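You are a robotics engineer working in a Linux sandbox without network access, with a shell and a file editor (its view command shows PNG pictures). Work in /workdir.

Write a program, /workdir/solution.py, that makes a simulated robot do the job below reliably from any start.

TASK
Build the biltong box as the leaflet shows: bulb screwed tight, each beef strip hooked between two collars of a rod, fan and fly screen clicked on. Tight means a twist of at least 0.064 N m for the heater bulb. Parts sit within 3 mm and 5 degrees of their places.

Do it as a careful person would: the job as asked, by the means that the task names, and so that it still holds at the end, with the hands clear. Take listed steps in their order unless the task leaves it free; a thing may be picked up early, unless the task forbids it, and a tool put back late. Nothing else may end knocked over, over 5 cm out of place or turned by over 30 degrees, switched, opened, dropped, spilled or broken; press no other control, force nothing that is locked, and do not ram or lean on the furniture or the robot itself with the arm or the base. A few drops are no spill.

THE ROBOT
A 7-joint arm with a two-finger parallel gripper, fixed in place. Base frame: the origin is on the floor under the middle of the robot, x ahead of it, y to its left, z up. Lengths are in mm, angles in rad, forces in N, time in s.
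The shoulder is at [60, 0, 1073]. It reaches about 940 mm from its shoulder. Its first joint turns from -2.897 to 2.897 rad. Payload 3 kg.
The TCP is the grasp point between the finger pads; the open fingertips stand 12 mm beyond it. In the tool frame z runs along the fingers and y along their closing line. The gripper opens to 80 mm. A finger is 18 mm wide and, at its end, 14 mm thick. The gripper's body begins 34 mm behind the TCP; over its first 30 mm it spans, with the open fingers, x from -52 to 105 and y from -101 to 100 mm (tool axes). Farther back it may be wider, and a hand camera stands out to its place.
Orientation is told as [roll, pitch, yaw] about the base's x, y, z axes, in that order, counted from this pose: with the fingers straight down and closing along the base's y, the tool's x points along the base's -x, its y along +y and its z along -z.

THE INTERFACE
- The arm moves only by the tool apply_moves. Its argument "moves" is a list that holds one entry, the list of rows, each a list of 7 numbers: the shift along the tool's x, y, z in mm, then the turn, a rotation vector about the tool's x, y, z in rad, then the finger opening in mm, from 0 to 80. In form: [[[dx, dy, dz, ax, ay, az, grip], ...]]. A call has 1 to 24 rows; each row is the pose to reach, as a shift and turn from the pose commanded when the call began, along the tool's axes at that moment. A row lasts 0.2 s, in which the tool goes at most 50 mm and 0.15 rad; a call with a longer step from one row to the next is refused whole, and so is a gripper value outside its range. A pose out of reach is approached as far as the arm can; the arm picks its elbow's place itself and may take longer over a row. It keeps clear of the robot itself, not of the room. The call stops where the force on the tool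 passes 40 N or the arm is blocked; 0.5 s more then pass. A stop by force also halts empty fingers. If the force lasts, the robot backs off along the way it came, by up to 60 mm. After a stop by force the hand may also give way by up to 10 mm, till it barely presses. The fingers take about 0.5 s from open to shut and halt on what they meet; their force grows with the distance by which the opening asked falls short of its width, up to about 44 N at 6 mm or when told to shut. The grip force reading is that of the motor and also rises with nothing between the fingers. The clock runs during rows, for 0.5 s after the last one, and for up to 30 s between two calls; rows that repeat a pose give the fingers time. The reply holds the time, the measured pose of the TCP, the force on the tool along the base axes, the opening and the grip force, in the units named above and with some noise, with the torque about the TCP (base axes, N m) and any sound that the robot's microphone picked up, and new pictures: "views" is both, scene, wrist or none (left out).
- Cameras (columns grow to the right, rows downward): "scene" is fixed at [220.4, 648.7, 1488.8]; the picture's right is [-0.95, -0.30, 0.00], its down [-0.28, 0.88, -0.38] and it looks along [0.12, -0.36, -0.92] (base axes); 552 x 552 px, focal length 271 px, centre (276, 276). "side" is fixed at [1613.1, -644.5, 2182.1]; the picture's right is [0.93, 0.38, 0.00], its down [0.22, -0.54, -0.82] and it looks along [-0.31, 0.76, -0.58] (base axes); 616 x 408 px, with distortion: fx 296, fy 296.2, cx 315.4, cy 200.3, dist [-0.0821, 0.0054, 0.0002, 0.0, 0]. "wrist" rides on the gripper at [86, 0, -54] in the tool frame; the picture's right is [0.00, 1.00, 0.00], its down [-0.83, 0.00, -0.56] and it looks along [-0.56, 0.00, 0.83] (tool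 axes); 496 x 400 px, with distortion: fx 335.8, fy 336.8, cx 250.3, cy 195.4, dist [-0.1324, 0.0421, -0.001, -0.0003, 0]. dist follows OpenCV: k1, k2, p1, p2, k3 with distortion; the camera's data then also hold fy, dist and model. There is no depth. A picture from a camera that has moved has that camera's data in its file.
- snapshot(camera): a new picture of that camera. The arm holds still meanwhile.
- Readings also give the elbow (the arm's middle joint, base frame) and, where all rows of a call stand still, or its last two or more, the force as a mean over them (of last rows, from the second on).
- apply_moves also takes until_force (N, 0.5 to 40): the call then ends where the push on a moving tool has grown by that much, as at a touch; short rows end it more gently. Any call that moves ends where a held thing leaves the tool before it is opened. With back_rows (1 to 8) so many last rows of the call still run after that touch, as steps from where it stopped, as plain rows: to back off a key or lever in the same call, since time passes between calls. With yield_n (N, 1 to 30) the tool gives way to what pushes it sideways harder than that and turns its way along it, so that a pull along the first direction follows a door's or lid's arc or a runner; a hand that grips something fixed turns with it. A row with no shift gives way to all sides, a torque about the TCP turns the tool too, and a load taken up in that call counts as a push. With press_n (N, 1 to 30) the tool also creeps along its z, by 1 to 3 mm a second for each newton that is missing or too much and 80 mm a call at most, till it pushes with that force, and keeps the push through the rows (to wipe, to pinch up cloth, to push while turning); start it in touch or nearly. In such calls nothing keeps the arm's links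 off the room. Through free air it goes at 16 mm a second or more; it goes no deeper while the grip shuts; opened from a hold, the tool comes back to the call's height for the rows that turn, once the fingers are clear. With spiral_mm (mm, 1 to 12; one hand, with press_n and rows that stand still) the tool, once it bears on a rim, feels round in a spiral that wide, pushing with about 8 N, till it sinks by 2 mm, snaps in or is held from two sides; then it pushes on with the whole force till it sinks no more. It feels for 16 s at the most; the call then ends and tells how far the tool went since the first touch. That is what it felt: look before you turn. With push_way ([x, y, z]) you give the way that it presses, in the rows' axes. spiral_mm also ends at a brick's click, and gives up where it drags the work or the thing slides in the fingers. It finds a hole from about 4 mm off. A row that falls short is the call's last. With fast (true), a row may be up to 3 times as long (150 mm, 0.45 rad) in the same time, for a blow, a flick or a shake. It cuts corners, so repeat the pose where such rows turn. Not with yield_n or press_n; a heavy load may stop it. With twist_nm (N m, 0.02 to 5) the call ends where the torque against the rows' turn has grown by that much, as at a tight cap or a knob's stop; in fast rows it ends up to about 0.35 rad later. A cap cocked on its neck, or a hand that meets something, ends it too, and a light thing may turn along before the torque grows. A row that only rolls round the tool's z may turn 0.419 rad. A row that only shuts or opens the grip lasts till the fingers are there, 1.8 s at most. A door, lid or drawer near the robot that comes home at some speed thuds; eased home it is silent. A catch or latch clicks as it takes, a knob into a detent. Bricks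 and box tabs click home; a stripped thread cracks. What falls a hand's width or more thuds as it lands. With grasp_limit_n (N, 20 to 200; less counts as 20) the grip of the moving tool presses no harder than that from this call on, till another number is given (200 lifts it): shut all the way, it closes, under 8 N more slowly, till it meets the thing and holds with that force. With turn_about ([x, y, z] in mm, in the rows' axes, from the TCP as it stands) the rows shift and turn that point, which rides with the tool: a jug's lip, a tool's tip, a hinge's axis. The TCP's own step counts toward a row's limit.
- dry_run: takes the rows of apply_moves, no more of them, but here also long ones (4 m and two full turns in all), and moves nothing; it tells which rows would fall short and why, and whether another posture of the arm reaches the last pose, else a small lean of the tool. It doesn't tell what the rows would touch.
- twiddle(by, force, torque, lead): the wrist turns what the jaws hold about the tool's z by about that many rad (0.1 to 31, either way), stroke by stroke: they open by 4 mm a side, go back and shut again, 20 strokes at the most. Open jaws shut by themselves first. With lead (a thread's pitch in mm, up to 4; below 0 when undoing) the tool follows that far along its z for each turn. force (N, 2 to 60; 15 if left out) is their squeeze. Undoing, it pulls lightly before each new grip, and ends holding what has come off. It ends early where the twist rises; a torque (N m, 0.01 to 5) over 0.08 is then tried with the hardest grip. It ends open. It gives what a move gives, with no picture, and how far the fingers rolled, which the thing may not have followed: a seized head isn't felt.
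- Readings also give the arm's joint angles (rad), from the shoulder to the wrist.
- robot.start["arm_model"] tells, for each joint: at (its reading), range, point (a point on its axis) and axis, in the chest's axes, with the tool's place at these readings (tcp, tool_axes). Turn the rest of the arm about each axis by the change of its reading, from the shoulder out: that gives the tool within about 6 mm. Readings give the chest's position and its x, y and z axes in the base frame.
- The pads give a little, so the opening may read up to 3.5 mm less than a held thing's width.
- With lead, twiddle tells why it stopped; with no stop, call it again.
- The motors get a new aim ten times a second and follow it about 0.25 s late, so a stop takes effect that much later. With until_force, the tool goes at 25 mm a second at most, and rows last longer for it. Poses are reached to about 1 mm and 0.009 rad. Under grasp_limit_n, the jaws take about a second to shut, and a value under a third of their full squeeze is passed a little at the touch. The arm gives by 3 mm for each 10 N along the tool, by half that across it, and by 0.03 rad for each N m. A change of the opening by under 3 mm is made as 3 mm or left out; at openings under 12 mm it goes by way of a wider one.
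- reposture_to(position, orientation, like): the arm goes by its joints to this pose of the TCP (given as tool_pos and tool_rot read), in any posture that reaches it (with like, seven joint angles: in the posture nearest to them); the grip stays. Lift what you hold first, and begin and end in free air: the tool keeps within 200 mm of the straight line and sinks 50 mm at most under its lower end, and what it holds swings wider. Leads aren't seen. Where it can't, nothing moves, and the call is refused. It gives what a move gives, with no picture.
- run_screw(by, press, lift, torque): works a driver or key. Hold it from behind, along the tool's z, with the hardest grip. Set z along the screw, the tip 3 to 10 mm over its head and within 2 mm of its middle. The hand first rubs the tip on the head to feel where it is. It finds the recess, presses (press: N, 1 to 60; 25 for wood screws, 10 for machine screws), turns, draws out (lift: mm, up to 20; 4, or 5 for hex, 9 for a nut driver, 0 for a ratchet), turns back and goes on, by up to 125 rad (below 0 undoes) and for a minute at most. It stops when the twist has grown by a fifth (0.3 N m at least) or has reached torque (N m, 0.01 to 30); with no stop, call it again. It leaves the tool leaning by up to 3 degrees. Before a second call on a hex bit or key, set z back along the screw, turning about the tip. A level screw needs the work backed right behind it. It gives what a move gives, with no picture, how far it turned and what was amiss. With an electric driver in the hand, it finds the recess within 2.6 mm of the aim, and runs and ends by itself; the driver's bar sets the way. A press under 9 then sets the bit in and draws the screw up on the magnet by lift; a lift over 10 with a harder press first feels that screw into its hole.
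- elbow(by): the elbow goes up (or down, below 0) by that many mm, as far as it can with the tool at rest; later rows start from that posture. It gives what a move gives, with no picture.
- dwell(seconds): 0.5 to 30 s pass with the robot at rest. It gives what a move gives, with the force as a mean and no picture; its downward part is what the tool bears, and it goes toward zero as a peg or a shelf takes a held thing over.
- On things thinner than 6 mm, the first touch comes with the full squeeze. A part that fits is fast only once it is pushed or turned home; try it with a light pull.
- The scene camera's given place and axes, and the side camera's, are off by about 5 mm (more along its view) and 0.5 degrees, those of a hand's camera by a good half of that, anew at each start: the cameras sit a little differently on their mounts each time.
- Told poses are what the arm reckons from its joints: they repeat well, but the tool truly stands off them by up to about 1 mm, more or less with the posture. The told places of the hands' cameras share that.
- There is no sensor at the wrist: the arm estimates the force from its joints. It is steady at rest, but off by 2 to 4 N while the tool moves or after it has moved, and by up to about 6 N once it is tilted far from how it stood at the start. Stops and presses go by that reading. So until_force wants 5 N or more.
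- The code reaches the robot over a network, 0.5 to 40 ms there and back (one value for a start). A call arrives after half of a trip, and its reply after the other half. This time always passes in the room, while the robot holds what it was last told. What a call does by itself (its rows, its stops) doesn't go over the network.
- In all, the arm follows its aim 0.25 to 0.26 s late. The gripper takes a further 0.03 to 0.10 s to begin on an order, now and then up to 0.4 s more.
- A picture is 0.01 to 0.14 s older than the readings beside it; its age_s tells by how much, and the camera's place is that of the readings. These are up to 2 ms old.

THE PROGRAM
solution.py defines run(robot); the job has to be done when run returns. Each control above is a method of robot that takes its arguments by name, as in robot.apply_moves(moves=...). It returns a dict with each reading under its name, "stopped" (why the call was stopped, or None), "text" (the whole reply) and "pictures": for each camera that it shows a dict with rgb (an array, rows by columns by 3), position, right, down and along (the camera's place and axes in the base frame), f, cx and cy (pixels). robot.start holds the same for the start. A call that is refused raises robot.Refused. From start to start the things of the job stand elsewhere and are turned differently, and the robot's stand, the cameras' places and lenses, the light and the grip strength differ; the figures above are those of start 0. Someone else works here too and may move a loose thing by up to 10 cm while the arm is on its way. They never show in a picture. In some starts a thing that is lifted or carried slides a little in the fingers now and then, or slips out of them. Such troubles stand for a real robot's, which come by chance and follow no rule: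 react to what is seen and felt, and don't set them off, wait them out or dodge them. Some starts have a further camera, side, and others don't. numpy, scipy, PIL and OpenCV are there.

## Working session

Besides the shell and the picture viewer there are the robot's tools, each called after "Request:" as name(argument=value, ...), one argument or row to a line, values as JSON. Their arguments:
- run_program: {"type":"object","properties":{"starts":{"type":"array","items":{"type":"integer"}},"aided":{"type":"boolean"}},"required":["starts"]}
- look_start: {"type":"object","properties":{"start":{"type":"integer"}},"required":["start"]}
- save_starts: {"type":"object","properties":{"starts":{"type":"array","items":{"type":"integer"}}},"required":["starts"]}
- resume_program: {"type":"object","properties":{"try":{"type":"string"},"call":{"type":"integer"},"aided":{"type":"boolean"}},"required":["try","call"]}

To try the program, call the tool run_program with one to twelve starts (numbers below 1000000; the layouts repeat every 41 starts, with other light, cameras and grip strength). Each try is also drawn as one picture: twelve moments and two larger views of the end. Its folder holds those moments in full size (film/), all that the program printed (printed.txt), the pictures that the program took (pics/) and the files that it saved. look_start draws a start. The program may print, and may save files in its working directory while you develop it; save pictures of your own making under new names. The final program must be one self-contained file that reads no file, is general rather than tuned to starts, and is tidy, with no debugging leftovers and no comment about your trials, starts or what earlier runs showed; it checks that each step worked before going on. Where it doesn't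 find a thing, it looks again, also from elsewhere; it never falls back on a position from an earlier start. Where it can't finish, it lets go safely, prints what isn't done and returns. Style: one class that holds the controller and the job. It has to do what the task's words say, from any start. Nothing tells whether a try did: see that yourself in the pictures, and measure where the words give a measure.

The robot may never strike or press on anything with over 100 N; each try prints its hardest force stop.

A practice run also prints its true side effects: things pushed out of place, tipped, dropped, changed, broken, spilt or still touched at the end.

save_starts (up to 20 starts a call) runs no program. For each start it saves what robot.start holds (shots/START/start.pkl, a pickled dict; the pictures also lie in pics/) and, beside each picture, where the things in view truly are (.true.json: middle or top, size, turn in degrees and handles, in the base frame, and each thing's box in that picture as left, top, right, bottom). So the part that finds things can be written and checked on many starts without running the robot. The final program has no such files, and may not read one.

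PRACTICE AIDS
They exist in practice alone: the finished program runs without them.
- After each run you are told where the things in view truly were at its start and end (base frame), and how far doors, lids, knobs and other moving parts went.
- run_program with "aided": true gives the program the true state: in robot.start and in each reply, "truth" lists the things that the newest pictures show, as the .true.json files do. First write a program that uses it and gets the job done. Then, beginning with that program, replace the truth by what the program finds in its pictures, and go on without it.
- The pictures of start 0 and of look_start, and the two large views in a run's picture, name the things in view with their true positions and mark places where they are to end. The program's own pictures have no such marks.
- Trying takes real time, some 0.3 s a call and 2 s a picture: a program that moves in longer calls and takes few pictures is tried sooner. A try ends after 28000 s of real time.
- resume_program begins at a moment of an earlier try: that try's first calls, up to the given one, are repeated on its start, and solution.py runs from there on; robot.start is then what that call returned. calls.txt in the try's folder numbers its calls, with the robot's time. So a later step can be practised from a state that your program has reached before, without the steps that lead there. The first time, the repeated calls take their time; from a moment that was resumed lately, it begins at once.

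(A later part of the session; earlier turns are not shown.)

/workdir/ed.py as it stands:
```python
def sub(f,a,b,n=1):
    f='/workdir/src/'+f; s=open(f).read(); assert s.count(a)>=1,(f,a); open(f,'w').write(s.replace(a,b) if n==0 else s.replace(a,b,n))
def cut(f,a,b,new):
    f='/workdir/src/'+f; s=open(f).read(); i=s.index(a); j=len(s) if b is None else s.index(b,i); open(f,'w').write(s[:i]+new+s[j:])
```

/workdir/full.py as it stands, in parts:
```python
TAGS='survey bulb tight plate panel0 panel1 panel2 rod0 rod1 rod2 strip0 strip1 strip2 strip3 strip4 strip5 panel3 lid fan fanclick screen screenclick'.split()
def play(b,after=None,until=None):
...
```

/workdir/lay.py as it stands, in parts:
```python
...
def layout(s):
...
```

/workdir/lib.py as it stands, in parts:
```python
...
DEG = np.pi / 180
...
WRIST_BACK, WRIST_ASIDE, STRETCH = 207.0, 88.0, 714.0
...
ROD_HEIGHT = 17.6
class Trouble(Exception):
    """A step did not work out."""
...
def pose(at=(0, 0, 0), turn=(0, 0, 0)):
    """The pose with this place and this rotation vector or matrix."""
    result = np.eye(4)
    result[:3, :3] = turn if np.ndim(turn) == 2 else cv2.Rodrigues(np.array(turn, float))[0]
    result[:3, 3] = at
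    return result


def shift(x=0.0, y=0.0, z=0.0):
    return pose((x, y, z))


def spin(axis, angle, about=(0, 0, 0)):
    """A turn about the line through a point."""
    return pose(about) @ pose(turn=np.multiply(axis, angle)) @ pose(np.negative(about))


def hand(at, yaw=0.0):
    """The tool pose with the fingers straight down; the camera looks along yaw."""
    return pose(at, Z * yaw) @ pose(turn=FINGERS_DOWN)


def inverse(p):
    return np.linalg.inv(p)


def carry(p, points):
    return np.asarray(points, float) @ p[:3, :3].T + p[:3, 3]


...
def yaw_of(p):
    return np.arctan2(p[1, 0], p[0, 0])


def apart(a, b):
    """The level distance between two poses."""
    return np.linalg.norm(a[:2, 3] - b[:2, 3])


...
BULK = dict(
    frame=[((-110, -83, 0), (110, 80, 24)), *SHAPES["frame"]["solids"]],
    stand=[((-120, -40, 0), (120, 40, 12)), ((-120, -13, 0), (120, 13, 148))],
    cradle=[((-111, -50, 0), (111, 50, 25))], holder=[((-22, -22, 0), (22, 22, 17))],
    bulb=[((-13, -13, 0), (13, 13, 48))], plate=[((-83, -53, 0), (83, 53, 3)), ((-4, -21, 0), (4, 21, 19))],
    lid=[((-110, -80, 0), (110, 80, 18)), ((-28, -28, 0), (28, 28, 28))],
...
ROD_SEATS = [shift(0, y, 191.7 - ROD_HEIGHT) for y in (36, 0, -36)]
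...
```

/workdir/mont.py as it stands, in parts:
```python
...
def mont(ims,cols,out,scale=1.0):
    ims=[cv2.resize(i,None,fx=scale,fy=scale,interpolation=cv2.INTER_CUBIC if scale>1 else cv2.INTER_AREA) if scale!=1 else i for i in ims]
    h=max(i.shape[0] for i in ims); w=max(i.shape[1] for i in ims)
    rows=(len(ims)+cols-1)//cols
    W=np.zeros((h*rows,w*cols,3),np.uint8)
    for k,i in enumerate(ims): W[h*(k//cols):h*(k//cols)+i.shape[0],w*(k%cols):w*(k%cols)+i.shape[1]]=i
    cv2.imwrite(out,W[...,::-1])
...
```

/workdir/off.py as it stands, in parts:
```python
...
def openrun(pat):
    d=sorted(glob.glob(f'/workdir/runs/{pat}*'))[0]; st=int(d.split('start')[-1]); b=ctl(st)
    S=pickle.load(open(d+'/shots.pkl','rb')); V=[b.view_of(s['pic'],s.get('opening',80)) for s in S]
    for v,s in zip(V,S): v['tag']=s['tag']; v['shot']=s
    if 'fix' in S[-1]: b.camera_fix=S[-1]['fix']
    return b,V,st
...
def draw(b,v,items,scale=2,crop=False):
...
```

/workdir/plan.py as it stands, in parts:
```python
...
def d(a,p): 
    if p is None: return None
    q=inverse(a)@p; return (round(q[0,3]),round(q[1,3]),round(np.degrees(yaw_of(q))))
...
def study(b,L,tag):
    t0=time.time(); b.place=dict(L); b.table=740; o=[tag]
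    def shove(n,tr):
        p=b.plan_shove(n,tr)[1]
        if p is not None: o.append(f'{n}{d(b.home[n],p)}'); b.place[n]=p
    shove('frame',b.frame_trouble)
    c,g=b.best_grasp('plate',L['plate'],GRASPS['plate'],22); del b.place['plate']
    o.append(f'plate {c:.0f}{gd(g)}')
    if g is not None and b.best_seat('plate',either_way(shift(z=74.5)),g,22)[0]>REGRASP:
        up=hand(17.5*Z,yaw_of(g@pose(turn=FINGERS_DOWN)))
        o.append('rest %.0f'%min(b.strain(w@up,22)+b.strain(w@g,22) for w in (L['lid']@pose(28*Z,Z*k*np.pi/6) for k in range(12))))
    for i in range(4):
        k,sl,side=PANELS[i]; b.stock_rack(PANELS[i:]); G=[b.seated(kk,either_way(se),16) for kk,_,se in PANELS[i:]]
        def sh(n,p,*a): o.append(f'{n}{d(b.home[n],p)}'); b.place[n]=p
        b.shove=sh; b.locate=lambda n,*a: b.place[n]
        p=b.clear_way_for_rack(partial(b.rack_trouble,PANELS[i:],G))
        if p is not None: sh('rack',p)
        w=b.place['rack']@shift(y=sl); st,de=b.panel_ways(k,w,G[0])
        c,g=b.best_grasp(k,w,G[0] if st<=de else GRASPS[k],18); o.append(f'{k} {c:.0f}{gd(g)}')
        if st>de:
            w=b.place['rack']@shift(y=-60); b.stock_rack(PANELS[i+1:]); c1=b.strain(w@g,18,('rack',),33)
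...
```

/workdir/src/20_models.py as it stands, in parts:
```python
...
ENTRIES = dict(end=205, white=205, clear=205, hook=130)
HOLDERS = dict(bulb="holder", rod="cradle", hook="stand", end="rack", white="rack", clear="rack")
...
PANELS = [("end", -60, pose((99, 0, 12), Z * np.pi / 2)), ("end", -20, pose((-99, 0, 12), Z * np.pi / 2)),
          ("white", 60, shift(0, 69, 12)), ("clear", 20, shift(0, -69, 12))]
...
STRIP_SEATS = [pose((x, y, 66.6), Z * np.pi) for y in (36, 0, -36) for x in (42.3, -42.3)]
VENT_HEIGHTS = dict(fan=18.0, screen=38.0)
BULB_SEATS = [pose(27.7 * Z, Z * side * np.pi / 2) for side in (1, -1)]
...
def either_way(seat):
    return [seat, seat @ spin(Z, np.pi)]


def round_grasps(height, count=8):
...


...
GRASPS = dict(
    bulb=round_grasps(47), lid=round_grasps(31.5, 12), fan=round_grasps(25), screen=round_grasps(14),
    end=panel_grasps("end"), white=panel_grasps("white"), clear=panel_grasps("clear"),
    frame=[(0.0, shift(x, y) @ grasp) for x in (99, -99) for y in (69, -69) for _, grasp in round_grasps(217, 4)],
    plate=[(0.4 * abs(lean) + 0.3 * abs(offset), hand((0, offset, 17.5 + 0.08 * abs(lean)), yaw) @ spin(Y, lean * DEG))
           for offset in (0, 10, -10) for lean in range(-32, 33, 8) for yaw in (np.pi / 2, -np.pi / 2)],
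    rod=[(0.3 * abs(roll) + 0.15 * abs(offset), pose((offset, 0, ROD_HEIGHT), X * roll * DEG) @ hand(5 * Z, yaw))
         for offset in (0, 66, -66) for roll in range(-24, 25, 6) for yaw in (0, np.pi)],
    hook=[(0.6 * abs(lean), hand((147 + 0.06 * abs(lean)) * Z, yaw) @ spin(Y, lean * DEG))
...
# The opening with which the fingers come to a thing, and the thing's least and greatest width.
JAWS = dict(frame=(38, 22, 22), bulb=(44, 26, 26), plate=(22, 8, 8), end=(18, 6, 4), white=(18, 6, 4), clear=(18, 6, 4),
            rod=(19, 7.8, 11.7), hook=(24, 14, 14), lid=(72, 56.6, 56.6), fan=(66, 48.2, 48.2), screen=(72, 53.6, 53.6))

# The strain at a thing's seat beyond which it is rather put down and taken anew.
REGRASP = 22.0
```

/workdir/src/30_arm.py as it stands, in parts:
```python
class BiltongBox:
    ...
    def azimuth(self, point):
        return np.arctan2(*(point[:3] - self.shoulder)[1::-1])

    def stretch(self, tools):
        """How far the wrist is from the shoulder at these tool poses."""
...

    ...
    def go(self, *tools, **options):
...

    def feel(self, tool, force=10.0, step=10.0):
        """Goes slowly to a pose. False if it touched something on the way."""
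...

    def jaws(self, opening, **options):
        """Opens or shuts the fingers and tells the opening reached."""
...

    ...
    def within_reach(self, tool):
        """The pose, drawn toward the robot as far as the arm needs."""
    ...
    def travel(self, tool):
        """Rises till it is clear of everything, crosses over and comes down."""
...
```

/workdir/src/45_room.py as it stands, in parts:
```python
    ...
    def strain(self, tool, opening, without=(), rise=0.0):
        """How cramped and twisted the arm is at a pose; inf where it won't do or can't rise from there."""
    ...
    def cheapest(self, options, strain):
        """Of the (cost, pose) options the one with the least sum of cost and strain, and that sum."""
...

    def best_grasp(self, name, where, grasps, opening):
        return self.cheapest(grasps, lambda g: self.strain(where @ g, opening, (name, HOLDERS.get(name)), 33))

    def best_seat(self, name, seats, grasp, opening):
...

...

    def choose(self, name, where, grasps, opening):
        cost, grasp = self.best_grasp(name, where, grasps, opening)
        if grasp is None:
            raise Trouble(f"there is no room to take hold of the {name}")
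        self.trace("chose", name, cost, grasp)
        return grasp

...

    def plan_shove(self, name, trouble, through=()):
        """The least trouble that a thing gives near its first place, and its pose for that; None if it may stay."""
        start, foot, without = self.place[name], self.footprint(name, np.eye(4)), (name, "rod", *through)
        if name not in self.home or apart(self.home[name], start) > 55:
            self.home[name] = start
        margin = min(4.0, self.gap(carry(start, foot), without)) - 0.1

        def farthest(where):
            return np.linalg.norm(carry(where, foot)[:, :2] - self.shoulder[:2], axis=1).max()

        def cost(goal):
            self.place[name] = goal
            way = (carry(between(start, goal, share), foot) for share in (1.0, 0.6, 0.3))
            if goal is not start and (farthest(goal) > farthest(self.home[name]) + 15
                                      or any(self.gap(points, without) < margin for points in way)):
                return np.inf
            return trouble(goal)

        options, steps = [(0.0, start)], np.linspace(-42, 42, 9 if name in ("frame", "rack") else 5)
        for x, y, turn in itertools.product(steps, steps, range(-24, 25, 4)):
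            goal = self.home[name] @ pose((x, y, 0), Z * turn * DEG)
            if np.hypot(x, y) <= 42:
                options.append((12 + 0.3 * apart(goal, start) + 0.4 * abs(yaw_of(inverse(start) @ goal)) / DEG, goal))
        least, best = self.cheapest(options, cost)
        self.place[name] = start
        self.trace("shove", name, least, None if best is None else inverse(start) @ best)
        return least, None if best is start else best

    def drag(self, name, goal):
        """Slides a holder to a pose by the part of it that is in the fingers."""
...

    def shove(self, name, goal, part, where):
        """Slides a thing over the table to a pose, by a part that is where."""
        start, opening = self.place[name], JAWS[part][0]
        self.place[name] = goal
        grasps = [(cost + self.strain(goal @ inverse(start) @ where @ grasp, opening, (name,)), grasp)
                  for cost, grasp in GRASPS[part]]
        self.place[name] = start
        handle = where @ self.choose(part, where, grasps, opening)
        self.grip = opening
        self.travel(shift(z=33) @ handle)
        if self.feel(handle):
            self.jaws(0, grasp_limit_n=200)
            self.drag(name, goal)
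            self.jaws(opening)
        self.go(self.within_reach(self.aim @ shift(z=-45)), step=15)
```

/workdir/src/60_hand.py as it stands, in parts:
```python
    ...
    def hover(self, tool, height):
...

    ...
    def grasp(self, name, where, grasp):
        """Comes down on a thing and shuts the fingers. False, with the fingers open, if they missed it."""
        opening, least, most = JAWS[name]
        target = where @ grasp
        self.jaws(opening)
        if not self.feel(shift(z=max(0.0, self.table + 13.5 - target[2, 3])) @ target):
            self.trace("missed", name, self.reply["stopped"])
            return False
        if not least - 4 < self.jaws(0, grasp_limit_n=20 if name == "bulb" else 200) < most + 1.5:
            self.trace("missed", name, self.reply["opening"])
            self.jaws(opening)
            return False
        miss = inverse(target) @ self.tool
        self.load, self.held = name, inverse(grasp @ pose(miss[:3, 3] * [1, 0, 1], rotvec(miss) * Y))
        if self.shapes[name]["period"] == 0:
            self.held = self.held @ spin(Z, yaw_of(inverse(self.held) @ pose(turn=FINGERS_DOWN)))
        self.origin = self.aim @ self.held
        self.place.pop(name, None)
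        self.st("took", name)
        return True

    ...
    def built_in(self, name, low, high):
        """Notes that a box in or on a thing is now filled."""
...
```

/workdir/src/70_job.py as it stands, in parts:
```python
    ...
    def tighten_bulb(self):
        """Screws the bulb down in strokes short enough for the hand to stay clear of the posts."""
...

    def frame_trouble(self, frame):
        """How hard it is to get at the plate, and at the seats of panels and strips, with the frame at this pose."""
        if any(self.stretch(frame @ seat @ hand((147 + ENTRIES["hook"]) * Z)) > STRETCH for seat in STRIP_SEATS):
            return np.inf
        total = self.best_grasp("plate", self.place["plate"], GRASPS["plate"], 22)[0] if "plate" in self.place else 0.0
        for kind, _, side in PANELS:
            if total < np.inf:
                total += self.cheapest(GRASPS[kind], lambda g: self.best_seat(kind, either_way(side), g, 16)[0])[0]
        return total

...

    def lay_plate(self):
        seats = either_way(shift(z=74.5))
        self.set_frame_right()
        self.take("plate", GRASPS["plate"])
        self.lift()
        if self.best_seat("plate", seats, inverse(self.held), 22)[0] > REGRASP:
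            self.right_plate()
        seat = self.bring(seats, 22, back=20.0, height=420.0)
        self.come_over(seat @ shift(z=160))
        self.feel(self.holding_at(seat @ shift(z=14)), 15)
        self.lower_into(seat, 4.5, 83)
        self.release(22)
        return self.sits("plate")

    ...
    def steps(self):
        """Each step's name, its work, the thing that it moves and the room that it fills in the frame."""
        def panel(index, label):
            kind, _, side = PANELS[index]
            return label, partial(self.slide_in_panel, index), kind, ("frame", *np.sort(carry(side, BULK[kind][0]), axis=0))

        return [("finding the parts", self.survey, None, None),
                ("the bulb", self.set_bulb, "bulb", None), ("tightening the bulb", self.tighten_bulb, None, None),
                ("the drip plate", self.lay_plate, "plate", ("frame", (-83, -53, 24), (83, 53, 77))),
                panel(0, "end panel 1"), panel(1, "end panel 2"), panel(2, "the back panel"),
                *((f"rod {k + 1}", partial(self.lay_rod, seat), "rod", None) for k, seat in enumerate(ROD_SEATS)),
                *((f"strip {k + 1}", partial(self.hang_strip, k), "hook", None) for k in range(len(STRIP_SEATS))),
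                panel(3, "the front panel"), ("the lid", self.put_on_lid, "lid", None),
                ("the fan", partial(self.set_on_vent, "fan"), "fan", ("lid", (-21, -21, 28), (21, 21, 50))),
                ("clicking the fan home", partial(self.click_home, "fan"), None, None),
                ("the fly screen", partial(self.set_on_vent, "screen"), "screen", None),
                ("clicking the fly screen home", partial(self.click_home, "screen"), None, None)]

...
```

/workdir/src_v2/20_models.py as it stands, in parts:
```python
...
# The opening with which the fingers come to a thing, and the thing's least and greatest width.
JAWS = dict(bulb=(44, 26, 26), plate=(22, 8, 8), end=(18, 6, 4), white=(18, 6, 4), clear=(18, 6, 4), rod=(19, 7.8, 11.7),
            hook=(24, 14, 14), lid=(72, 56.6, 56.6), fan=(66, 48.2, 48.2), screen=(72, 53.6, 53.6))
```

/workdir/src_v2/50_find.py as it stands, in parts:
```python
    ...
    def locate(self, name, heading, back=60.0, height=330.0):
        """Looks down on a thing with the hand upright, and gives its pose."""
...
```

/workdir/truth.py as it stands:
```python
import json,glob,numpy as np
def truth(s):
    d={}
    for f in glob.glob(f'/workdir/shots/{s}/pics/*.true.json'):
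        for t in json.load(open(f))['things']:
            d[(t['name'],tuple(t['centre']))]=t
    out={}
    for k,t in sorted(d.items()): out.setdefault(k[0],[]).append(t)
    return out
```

View /workdir/v/m.png

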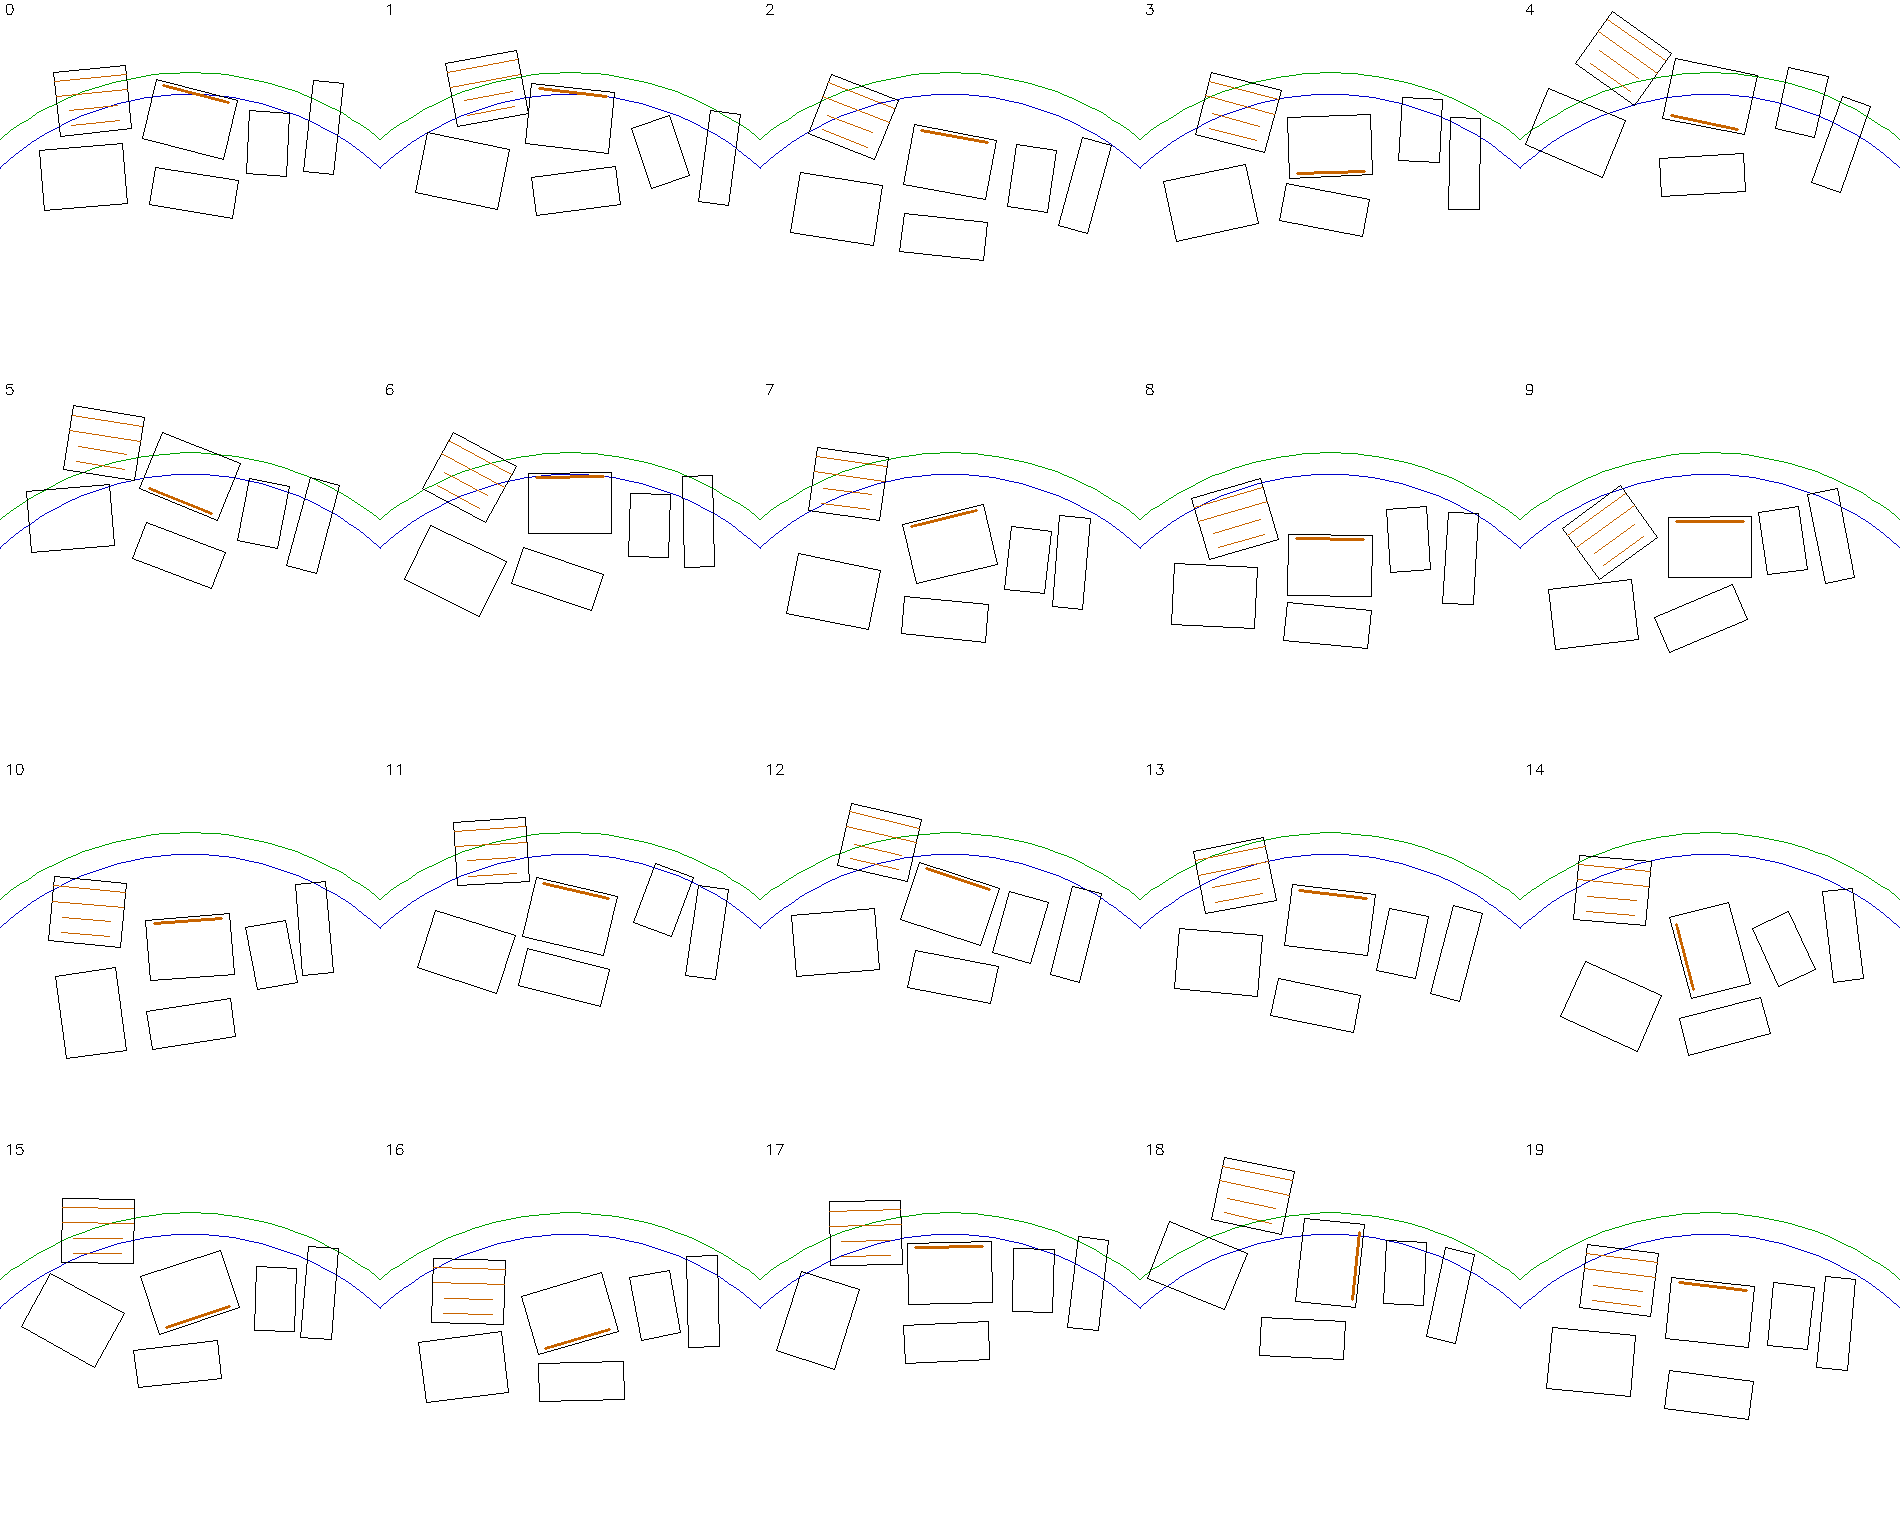

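View /workdir/runs/033_start7/film.png

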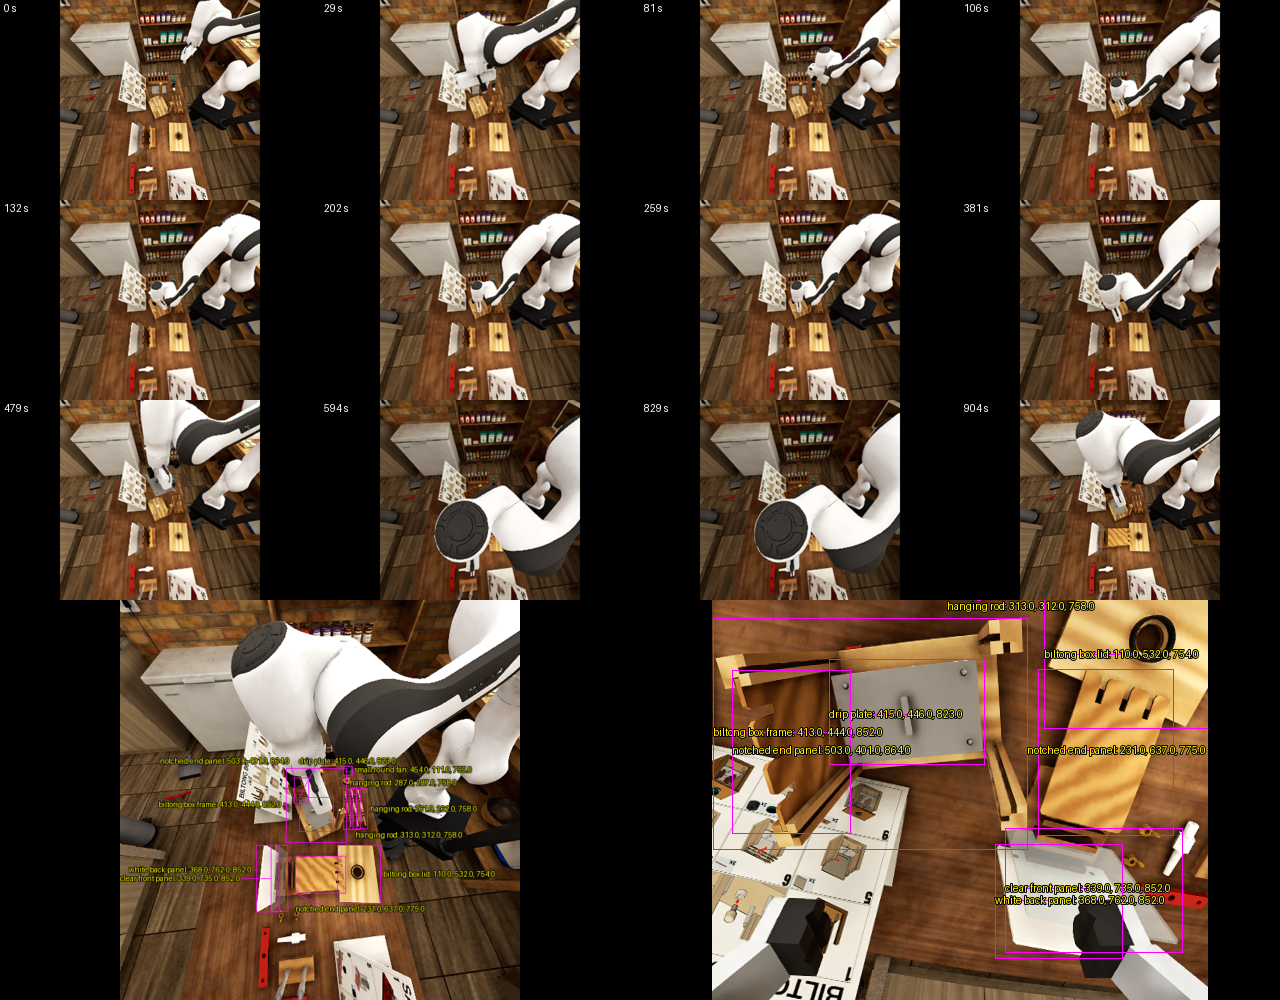

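```bash
cd /workdir; grep -n "p49\|p50\|p51" runs/033_start1/log.txt | cut -c1-250; ls runs/033_start1/pics | sed -n 48,54p; cat mont.py; python3 - <<'E'
from off import *
b,V,st=openrun('033_start1')
mont([draw(b,V[i],[],2) for i in (41,49)],2,'v/m.png')
E
```

```text
162:[316 p49] rod 0.88 [389.31 413.51 739.54] yaw 150.27 z [0.0, 0.0, 1.0]
163:[318 p49] missed rod stopped in row 14: the force on the tool changed by as much as was asked; the commanded pose now lies on the row's line, as far along as the tool got
164:[319 p49] chose rod 21.06 [66.    1.04 22.49] yaw 180.00 z [0.0, -0.2079, -0.9781]
165:[323 p50] rod 0.92 [389.51 413.5  739.54] yaw 150.23 z [0.0, 0.0, 1.0]
166:[325 p50] missed rod stopped in row 15: the force on the tool changed by as much as was asked; the commanded pose now lies on the row's line, as far along as the tool got
167:[326 p50] chose rod 22.54 [ 0.    1.55 22.36] yaw -0.00 z [0.0, -0.309, -0.9511]
168:[330 p51] rod 0.88 [389.26 413.83 739.54] yaw 150.22 z [0.0, 0.0, 1.0]
169:[333 p51] took rod z 23.5 F [-0.2 -3.3  7.5] T [ 0.24 -0.07  0.01] op 10.7 43.6 q3 0.14  
170:[333 p51] shove cradle 0.0 [-0.  0.  0.] yaw 0.00 z [0.0, 0.0, 1.0]
169_wrist.png
173_wrist.json
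173_wrist.png
181_wrist.json
181_wrist.png
185_wrist.json
185_wrist.png
import sys,pickle,numpy as np,cv2
# mont.py run idx,idx scale cols
def mont(ims,cols,out,scale=1.0):
    ims=[cv2.resize(i,None,fx=scale,fy=scale,interpolation=cv2.INTER_CUBIC if scale>1 else cv2.INTER_AREA) if scale!=1 else i for i in ims]
    h=max(i.shape[0] for i in ims); w=max(i.shape[1] for i in ims)
    rows=(len(ims)+cols-1)//cols
    W=np.zeros((h*rows,w*cols,3),np.uint8)
    for k,i in enumerate(ims): W[h*(k//cols):h*(k//cols)+i.shape[0],w*(k%cols):w*(k%cols)+i.shape[1]]=i
    cv2.imwrite(out,W[...,::-1])
if __name__=='__main__':
    import glob
    run=glob.glob(f'/workdir/runs/{sys.argv[1]}*')[0]
    S=pickle.load(open(run+'/shots.pkl','rb'))
    idx=[int(i) for i in sys.argv[2].split(',')] if sys.argv[2]!='all' else range(len(S))
    ims=[]
    for i in idx:
        im=S[i]['pic']['rgb'][::-1,::-1].copy(); cv2.putText(im,f"{i} {S[i]['tag']}",(4,12),0,0.4,(0,255,0),1); ims.append(im)
    mont(ims,int(sys.argv[4]),'/workdir/v/m.png',float(sys.argv[3]))
```

View /workdir/v/m.png

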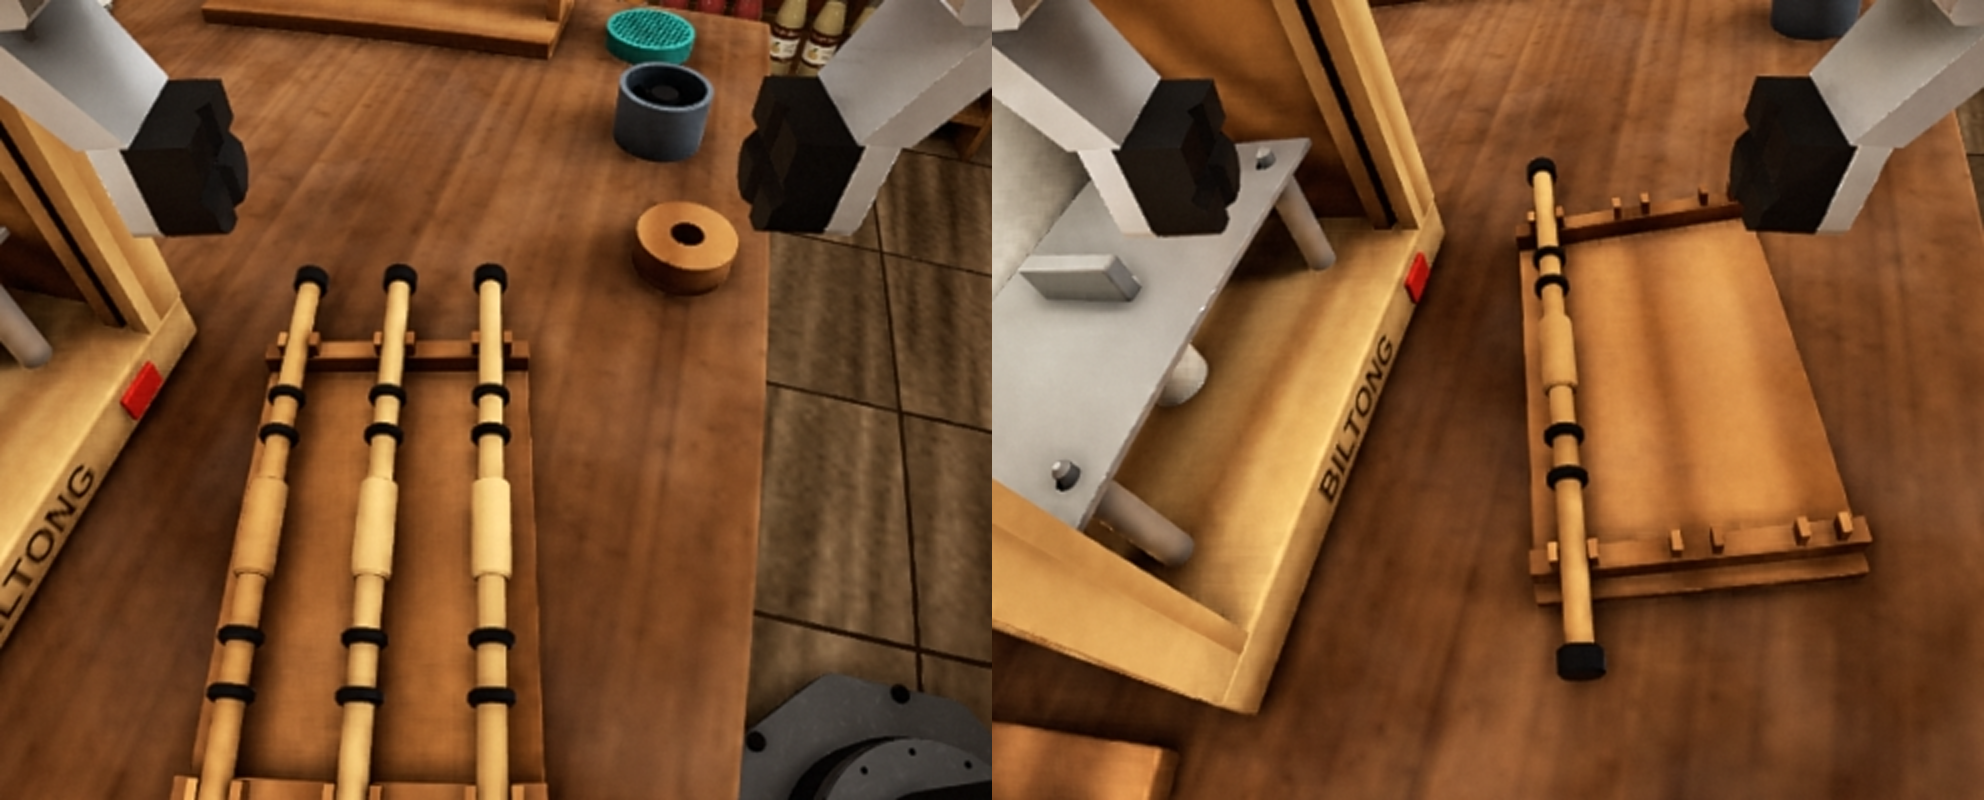

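```bash
cd /workdir; cp -r src src_v3; python3 - <<'E'
from ed import *
sub('20_models.py','''    rod=[(0.3 * abs(roll) + 0.15 * abs(offset), pose((offset, 0, ROD_HEIGHT), X * roll * DEG) @ hand(5 * Z, yaw))
         for offset in (0, 66, -66) for roll in range(-24, 25, 6) for yaw in (0, np.pi)],''','''    rod=[(0.3 * abs(roll), pose(ROD_HEIGHT * Z, X * roll * DEG) @ hand(5 * Z, yaw))
         for roll in range(-24, 25, 6) for yaw in (0, np.pi)],''')
sub('20_models.py','''    frame=[(0.0, shift(x, y) @ grasp) for x in (99, -99) for y in (69, -69) for _, grasp in round_grasps(217, 4)],
''','')
sub('20_models.py','JAWS = dict(frame=(38, 22, 22), bulb','JAWS = dict(bulb')
sub('20_models.py','''# The strain at a thing's seat''','''# The squeeze for things that the hardest grip would spoil.
SQUEEZES = dict(bulb=20, hook=25)

# The strain at a thing's seat''')
sub('60_hand.py','grasp_limit_n=20 if name == "bulb" else 200','grasp_limit_n=SQUEEZES.get(name, 200)')
sub('45_room.py','def plan_shove(self, name, trouble, through=()):','def plan_shove(self, name, trouble, through=(), turns=range(-24, 25, 4)):')
sub('45_room.py','''        for x, y, turn in itertools.product(steps, steps, range(-24, 25, 4)):''','''        for x, y, turn in itertools.product(steps, steps, turns):''')
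cut('45_room.py','    def shove(self, name',None,'''    def shove(self, name, goal, part, where):
        """Slides a thing over the table to a pose, by a part that is where."""
        start, opening = self.place[name], JAWS[part][0]
        self.place[name] = goal
        grasps = [(cost + self.strain(goal @ inverse(start) @ where @ grasp, opening, (name,)), grasp)
                  for cost, grasp in GRASPS[part]]
        self.place[name] = start
        handle = where @ self.cheapest(grasps, lambda g: self.strain(where @ g, opening, (name,), 33))[1]
        self.grip = opening
        self.travel(self.hover(handle, 135 if name == "frame" else 33))
        if self.feel(handle, 12):
            self.jaws(0, grasp_limit_n=SQUEEZES.get(part, 200))
            self.drag(name, goal)
            self.jaws(opening)
        self.go(self.within_reach(self.aim @ shift(z=-45)), step=15)

''')
sub('45_room.py','''        handle = where @ self.cheapest(grasps, lambda g: self.strain(where @ g, opening, (name,), 33))[1]
''','''        handle = where @ self.choose(part, where, grasps, opening, (name,))
''')
sub('45_room.py','''    def best_grasp(self, name, where, grasps, opening):
        return self.cheapest(grasps, lambda g: self.strain(where @ g, opening, (name, HOLDERS.get(name)), 33))''','''    def best_grasp(self, name, where, grasps, opening, without=()):
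        return self.cheapest(grasps, lambda g: self.strain(where @ g, opening, (name, HOLDERS.get(name), *without), 33))''')
sub('45_room.py','''    def choose(self, name, where, grasps, opening):
        cost, grasp = self.best_grasp(name, where, grasps, opening)''','''    def choose(self, name, where, grasps, opening, without=()):
        cost, grasp = self.best_grasp(name, where, grasps, opening, without)''')
cut('70_job.py','    def frame_trouble','    def lay_plate','''    def clear_plate(self):
        """Slides the frame aside by the bulb if its posts leave no room to take the plate."""
        self.grip = 80.0
        frame = self.locate("frame", self.azimuth(self.place["frame"][:3, 3]))
        goal = self.plan_shove("frame", lambda _: self.best_grasp("plate", self.place["plate"], GRASPS["plate"], 22)[0],
                               turns=[yaw_of(inverse(self.home.get("frame", frame)) @ frame) / DEG])[1]
        if goal is not None:
            self.shove("frame", goal, "bulb", frame @ shift(z=28.5))
            if not self.tighten_bulb():
                raise Trouble("the bulb is no longer tight")

    def frame_trouble(self, frame):
        """How hard it is to get at the seats of panels and strips with the frame at this pose."""
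        if any(self.stretch(frame @ seat @ hand((147 + ENTRIES["hook"]) * Z)) > STRETCH for seat in STRIP_SEATS):
            return np.inf
        total = 0.0
        for kind, _, side in PANELS:
            if total < np.inf:
                total += self.cheapest(GRASPS[kind], lambda g: self.best_seat(kind, either_way(side), g, 16)[0])[0]
        return total

    def set_frame_right(self):
        """Slides the frame by the plate's tab to where its seats are within reach, if it has to."""
        for _ in range(3):
            goal = self.plan_shove("frame", self.frame_trouble)[1]
            if goal is None:
                return True
            self.shove("frame", goal, "plate", self.place["frame"] @ PLATE_SEAT)
            self.grip = 80.0
            self.locate("frame", self.azimuth(self.place["frame"][:3, 3]))
        return self.frame_trouble(self.place["frame"]) < np.inf

''')
sub('70_job.py','''        seats = either_way(shift(z=74.5))
        self.set_frame_right()
''','''        seats = either_way(PLATE_SEAT)
        self.clear_plate()
''')
sub('20_models.py','VENT_HEIGHTS =','PLATE_SEAT = shift(z=74.5)\nVENT_HEIGHTS =')
sub('70_job.py','''                panel(0, "end panel 1")''','''                ("bringing the frame within reach", self.set_frame_right, None, None),
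                panel(0, "end panel 1")''')
E
tail -c 300 src/45_room.py; head -c 200 src/50_find.py
sed -i "s/tight plate panel0/tight plate reach panel0/" full.py
python3 - <<'E'
s=open('/workdir/plan.py').read()
s=s.replace("""    shove('frame',b.frame_trouble)
    c,g=""","""    p=b.plan_shove('frame',lambda _:b.best_grasp('plate',L['plate'],GRASPS['plate'],22)[0],turns=[0])[1]
    if p is not None:
        o.append('byBulb %.0f'%b.best_grasp('bulb',b.place['frame']@shift(z=28.5),GRASPS['bulb'],44,('frame',))[0]); b.place['frame']=p; o.append(f"{d(b.home['frame'],p)} %.0f"%b.best_grasp('bulb',b.place['frame']@shift(z=28.5),GRASPS['bulb'],44,('frame',))[0])
    c,g=""")
s=s.replace("""    for i in range(4):
        k,sl""","""    b.built_in('frame',(-83,-53,24),(83,53,77)); shove('frame',b.frame_trouble); o.append('ft %.0f'%b.frame_trouble(b.place['frame']))
    for i in range(4):
        k,sl""")
open('/workdir/plan.py','w').write(s)
E
./build.sh; (OMP_NUM_THREADS=1 python3 plan.py 0 1 2 3 4 6 7 8 9 10 > /tmp/p1 2>&1 &  OMP_NUM_THREADS=1 python3 plan.py 5 11 12 13 14 15 16 17 18 19 > /tmp/p2 2>&1; wait); cat /tmp/p1 /tmp/p2
```

```text
   self.travel(self.hover(handle, 135 if name == "frame" else 33))
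        if self.feel(handle, 12):
            self.jaws(0, grasp_limit_n=SQUEEZES.get(part, 200))
            self.drag(name, goal)
            self.jaws(opening)
        self.go(self.within_reach(self.aim @ shift(z=-45)), step=15)


    # ------------------------------------------------------------------ finding things

    def polar(self, azimuth, radius, height=0.0):
        return np.r_[self.shoulder[:2] + radius * np.array([0 plate 15(10, 24) rest 38 ft 12 rack(0, 0, -20) end 2(0, 0) end 2(0, 0) white 14(66, 0) rod 2 cradle(-21, -21, 0) 2 4 hooks 21/22 21/22 3/3 2/3 3/3 19/19 clear 3(0, 0) lid 1 8s
1 plate 8(0, 16) rest 38 ft 22 rack(0, -32, -12) end 2(0, 0) end 2(0, 0) white 32(0, 32) rod 2 2 21 hooks 22/22 22/22 3/3 3/3 3/3 3/3 clear 4(0, 0) lid 1 14s
2 plate 13(10, 16) rest 38 ft 5 end 1(0, 0) end 2(0, 0) white 3(0, 0) rod 2 2 9 hooks 22/22 21/22 3/3 2/3 3/3 2/3 clear 3(0, 0) lid 1 3s
3 plate 8(0, 8) ft 5 end 2(0, 0) end 2(0, 0) white 4(0, 0) rod 2 cradle(0, -42, -12) 2 9 hooks 22/22 22/22 3/3 3/3 3/3 3/3 clear 4(0, 0) lid 1 8s
4 plate 9(0, 16) rest 38 frame(0, 32, -8) ft 22 rack(21, -31, -8) end 3(18, 0) end 12(18, 8) white 22(66, 8) rod 2 cradle(0, -42, 4) 2 9 hooks 25/21 22/21 7/2 3/2 7/2 3/2 clear 38(35, 24) lid 1 212s
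6 plate 18(10, 16) rest 37 ft 13 end 1(0, 0) end 1(0, 0) white 34(0, 16) rod 2 2 7 hooks 22/22 22/22 3/3 3/3 3/3 3/3 clear 6(35, 0) lid 2 28s
7 byBulb 23 (-21, 10, 0) 22 plate 20(10, 8) rest 37 ft 5 end 2(0, 0) end 2(0, 0) white 16(66, 8) rod 2 2 8 hooks 22/22 22/22 3/3 3/3 3/3 3/3 clear 4(0, 0) lid 2 6s
8 plate 19(0, 24) rest 38 ft 5 end 2(0, 0) end 3(0, 0) white 5(0, 0) rod 4 11 26 hooks 22/22 22/22 3/3 3/3 3/3 3/3 clear 5(0, 0) lid 1 15s
9 plate 25(0, 16) rest 37 ft 5 end 2(0, 0) end 2(0, 0) white 4(0, 0) rod 2 cradle(0, -21, 0) 2 8 hooks 22/22 22/22 4/3 3/3 3/3 3/3 clear 4(0, 0) lid 1 8s
10 plate 24(0, 16) rest 37 ft 5 end 2(0, 0) end 2(0, 0) white 4(0, 0) rod 22 4 7 hooks 22/22 22/22 4/3 3/3 3/3 3/3 clear 4(0, 0) lid 1 5s
5 plate 12(10, 16) rest 38 frame(0, 42, -4) ft 13 lid(-21, -21, -4) rack(10, -31, -24) end 3(18, 0) end 12(0, 8) white 31(66, 16) rod 4 cradle(0, -42, 0) 3 24 hooks 25/21 26/21 7/2 7/2 7/2 7/2 clear 18(66, 8) lid 0 26s
11 plate 13(0, 16) rest 38 ft 5 rack(0, -42, 0) end 2(0, 0) end 3(0, 0) white 7(35, 0) rod 2 cradle(0, -42, 0) 2 5 hooks 22/22 21/22 3/3 3/3 3/3 2/3 clear 4(0, 0) lid 1 11s
12 plate 21(0, 24) rest 38 ft 5 rack(11, -21, -24) end 1(0, 0) end 2(0, 0) white 6(35, 0) rod 2 cradle(-21, -21, 0) 2 5 hooks 21/22 21/34 2/3 2/15 2/3 2/15 clear 3(0, 0) lid 0 12s
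13 plate 31(10, 24) rest 38 ft 5 end 2(0, 0) end 3(0, 0) white 7(35, 0) rod 4 2 2 hooks 22/22 21/22 3/3 3/3 3/3 2/3 clear 4(0, 0) lid 1 5s
14 plate 8(0, 16) rest 37 ft 5 end 4(0, 0) end 4(0, 0) white 2(0, 0) rod inf cradle(0, -42, 8) 8 23 hooks 25/20 25/20 6/1 18/1 18/1 18/1 clear 2(0, 0) lid 0 27s
15 byBulb 22 (21, -21, 0) 22 plate 13(10, 16) rest 37 ft 5 rack(11, -32, -16) end 2(0, 0) end 2(0, 0) white 6(35, 0) rod 2 cradle(0, -42, -4) 2 2 hooks 22/22 21/22 3/3 2/4 3/3 2/3 clear 3(0, 0) lid 2 11s
16 plate 16(0, 16) rest 37 ft 5 end 2(0, 0) end 2(0, 0) white 4(0, 0) rod 2 cradle(0, -42, 0) 2 6 hooks 22/22 21/23 3/4 3/4 3/3 3/4 clear 4(0, 0) lid 1 10s
17 plate 13(0, 24) rest 38 ft 5 rack(0, -21, -20) end 2(0, 0) end 2(0, 0) white 7(35, 0) rod 2 2 23 hooks 22/22 22/22 3/3 3/3 3/3 8/8 clear 4(0, 0) lid 1 8s
18 plate 8(0, 16) rest 39 frame(32, 0, 0) ft 5 rack(0, -42, -16) end 3(0, 0) end 9(18, 8) white 43(66, 24) rod 10 inf inf hooks 19/24 19/24 1/5 1/5 1/5 1/5 clear 26(66, 8) lid 1 38s
19 plate 17(0, 16) rest 38 ft 5 end 2(0, 0) end 2(0, 0) white 4(0, 0) rod 8 2 2 hooks 22/22 22/22 3/3 3/3 3/3 3/3 clear 4(0, 0) lid 1 4s
```

```bash
cd /workdir; cat > t17.py <<'E'
from lay import *
import sys
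def G(offs,leans,rolls=range(-24,25,6)):
    return [(0.3*abs(roll)+0.15*abs(o)+0.3*abs(l), pose((o,0,ROD_HEIGHT),X*roll*DEG)@hand(5*Z,yaw)@spin(Y,l*DEG)) for o in offs for l in leans for roll in rolls for yaw in (0,np.pi)]
for s in (1,5,8,10,14,17,18):
    b,L,ys=layout(s); b.place=dict(L); del b.place['plate']
    if s==18: b.place['frame']=L['frame']@shift(x=32)
    if s==5: b.place['frame']=L['frame']@shift(y=42)
    rods=[shift(y=y) for y in (-36,0,36)]; C=b.place['cradle']; rods.sort(key=lambda r:-apart(C@r,b.place['frame']))
    def row(g): return ' '.join('%.0f'%b.best_grasp('rod',C@r,g,19)[0] for r in rods)
    o=[s,'open',row(G([0],[0]))]
    for i in range(3):
        k,sl,side=PANELS[i]; b.built_in('frame',*np.sort(carry(side,BULK[k][0]),axis=0))
    o+=['| 0:',row(G([0],[0])),'| 42:',row(G([0,42,-42],[0])),'| lean:',row(G([0,42,-42],[0,16,-16,32,-32])),'| 92:',row(G([0,92,-92],[0])),'| 27:',row(G([0,42,-42],[0],range(-27,28,3)))]
    print(*o)
E
python3 t17.py
```

```text
1 open 2 2 2 | 0: 2 2 2 | 42: 2 2 2 | lean: 2 2 2 | 92: 2 2 2 | 27: 2 2 2
5 open 3 15 21 | 0: 3 15 43 | 42: 3 15 43 | lean: 3 15 43 | 92: 3 15 43 | 27: 3 15 43
8 open 4 2 9 | 0: 4 2 9 | 42: 4 2 9 | lean: 4 2 9 | 92: 4 2 9 | 27: 3 2 9
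10 open 22 4 2 | 0: 22 4 2 | 42: 22 4 2 | lean: 7 4 2 | 92: 19 4 2 | 27: 20 4 2
14 open 22 13 9 | 0: inf 15 22 | 42: 13 15 22 | lean: 8 15 22 | 92: 19 15 22 | 27: 13 10 22
17 open 2 2 2 | 0: 2 2 2 | 42: 2 2 2 | lean: 2 2 2 | 92: 2 2 2 | 27: 2 2 2
18 open 10 inf inf | 0: 10 inf inf | 42: 10 inf inf | lean: 10 19 39 | 92: 10 16 31 | 27: 9 inf inf
```

```bash
cd /workdir; cat > t17.py <<'E'
from lay import *
import sys
def G(offs,leans,rolls=range(-24,25,6)):
    return [(0.3*abs(roll)+0.15*abs(o)+0.3*abs(l), pose((o,0,ROD_HEIGHT),X*roll*DEG)@hand(5*Z,yaw)@spin(Y,l*DEG)) for o in offs for l in leans for roll in rolls for yaw in (0,np.pi)]
for s in (5,10,14,18):
    b,L,ys=layout(s); b.place=dict(L); del b.place['plate']
    if s==18: b.place['frame']=L['frame']@shift(x=32)
    if s==5: b.place['frame']=L['frame']@shift(y=42)
    rods=[shift(y=y) for y in (-36,0,36)]; C=b.place['cradle']; rods.sort(key=lambda r:-apart(C@r,b.place['frame']))
    for i in range(3):
        k,sl,side=PANELS[i]; b.built_in('frame',*np.sort(carry(side,BULK[k][0]),axis=0))
    for g in (G([0],[0,12,-12,24,-24]),G([0,42,-42],[0,12,-12,24,-24]),G([0,42,-42],[0,16,-16,32,-32])):
        o=[s]
        for r,seat in zip(rods,ROD_SEATS):
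            c,gr=b.best_grasp('rod',C@r,g,19)
            if gr is None: o.append('none'); continue
            rolled=[inverse(gr)@spin(X,roll*DEG,ROD_HEIGHT*Z) for roll in range(-48,49,3)]
            c2,h=b.cheapest([(abs(h[1,2])/DEG*.5,h) for h in rolled],lambda h:b.best_seat('rod',either_way(seat),inverse(h),16)[0])
            o.append(f'{c:.0f} off {gr[0,3]:.0f} z {np.round(gr[:3,2],2)} seat {c2:.0f} |')
        print(*o)
E
python3 t17.py
```

```text
5 3 off 0 z [ 0.  0. -1.] seat 23 | 15 off 0 z [ 0.    0.41 -0.91] seat 10 | 43 off 0 z [ 0.  0. -1.] seat 8 |
5 3 off 0 z [ 0.  0. -1.] seat 23 | 15 off 0 z [ 0.    0.41 -0.91] seat 10 | 43 off 0 z [ 0.  0. -1.] seat 8 |
5 3 off 0 z [ 0.  0. -1.] seat 23 | 15 off 0 z [ 0.    0.41 -0.91] seat 10 | 43 off 0 z [ 0.  0. -1.] seat 8 |
10 6 off 0 z [-0.21  0.   -0.98] seat 23 | 4 off 0 z [ 0.   -0.1  -0.99] seat 11 | 2 off 0 z [ 0.  0. -1.] seat 9 |
10 6 off 0 z [-0.21  0.   -0.98] seat 23 | 4 off 0 z [ 0.   -0.1  -0.99] seat 11 | 2 off 0 z [ 0.  0. -1.] seat 9 |
10 7 off 0 z [-0.28  0.   -0.96] seat 24 | 4 off 0 z [ 0.   -0.1  -0.99] seat 11 | 2 off 0 z [ 0.  0. -1.] seat 9 |
14 7 off 0 z [ 0.21 -0.   -0.98] seat 22 | 15 off 0 z [ 0.    0.41 -0.91] seat 9 | 22 off 0 z [ 0.  0. -1.] seat 7 |
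14 7 off 0 z [ 0.21 -0.   -0.98] seat 22 | 15 off 0 z [ 0.    0.41 -0.91] seat 9 | 22 off 0 z [ 0.  0. -1.] seat 7 |
14 8 off 0 z [ 0.28 -0.   -0.96] seat 22 | 15 off 0 z [ 0.    0.41 -0.91] seat 9 | 22 off 0 z [ 0.  0. -1.] seat 7 |
18 10 off 0 z [ 0.    0.31 -0.95] seat 22 | none none
18 10 off 0 z [ 0.    0.31 -0.95] seat 22 | 20 off -42 z [ 0.41 -0.   -0.91] seat 22 | 40 off -42 z [ 0.41  0.19 -0.89] seat inf |
18 10 off 0 z [ 0.    0.31 -0.95] seat 22 | 19 off -42 z [ 0.53 -0.   -0.85] seat 26 | 39 off -42 z [ 0.28  0.2  -0.94] seat inf |
```

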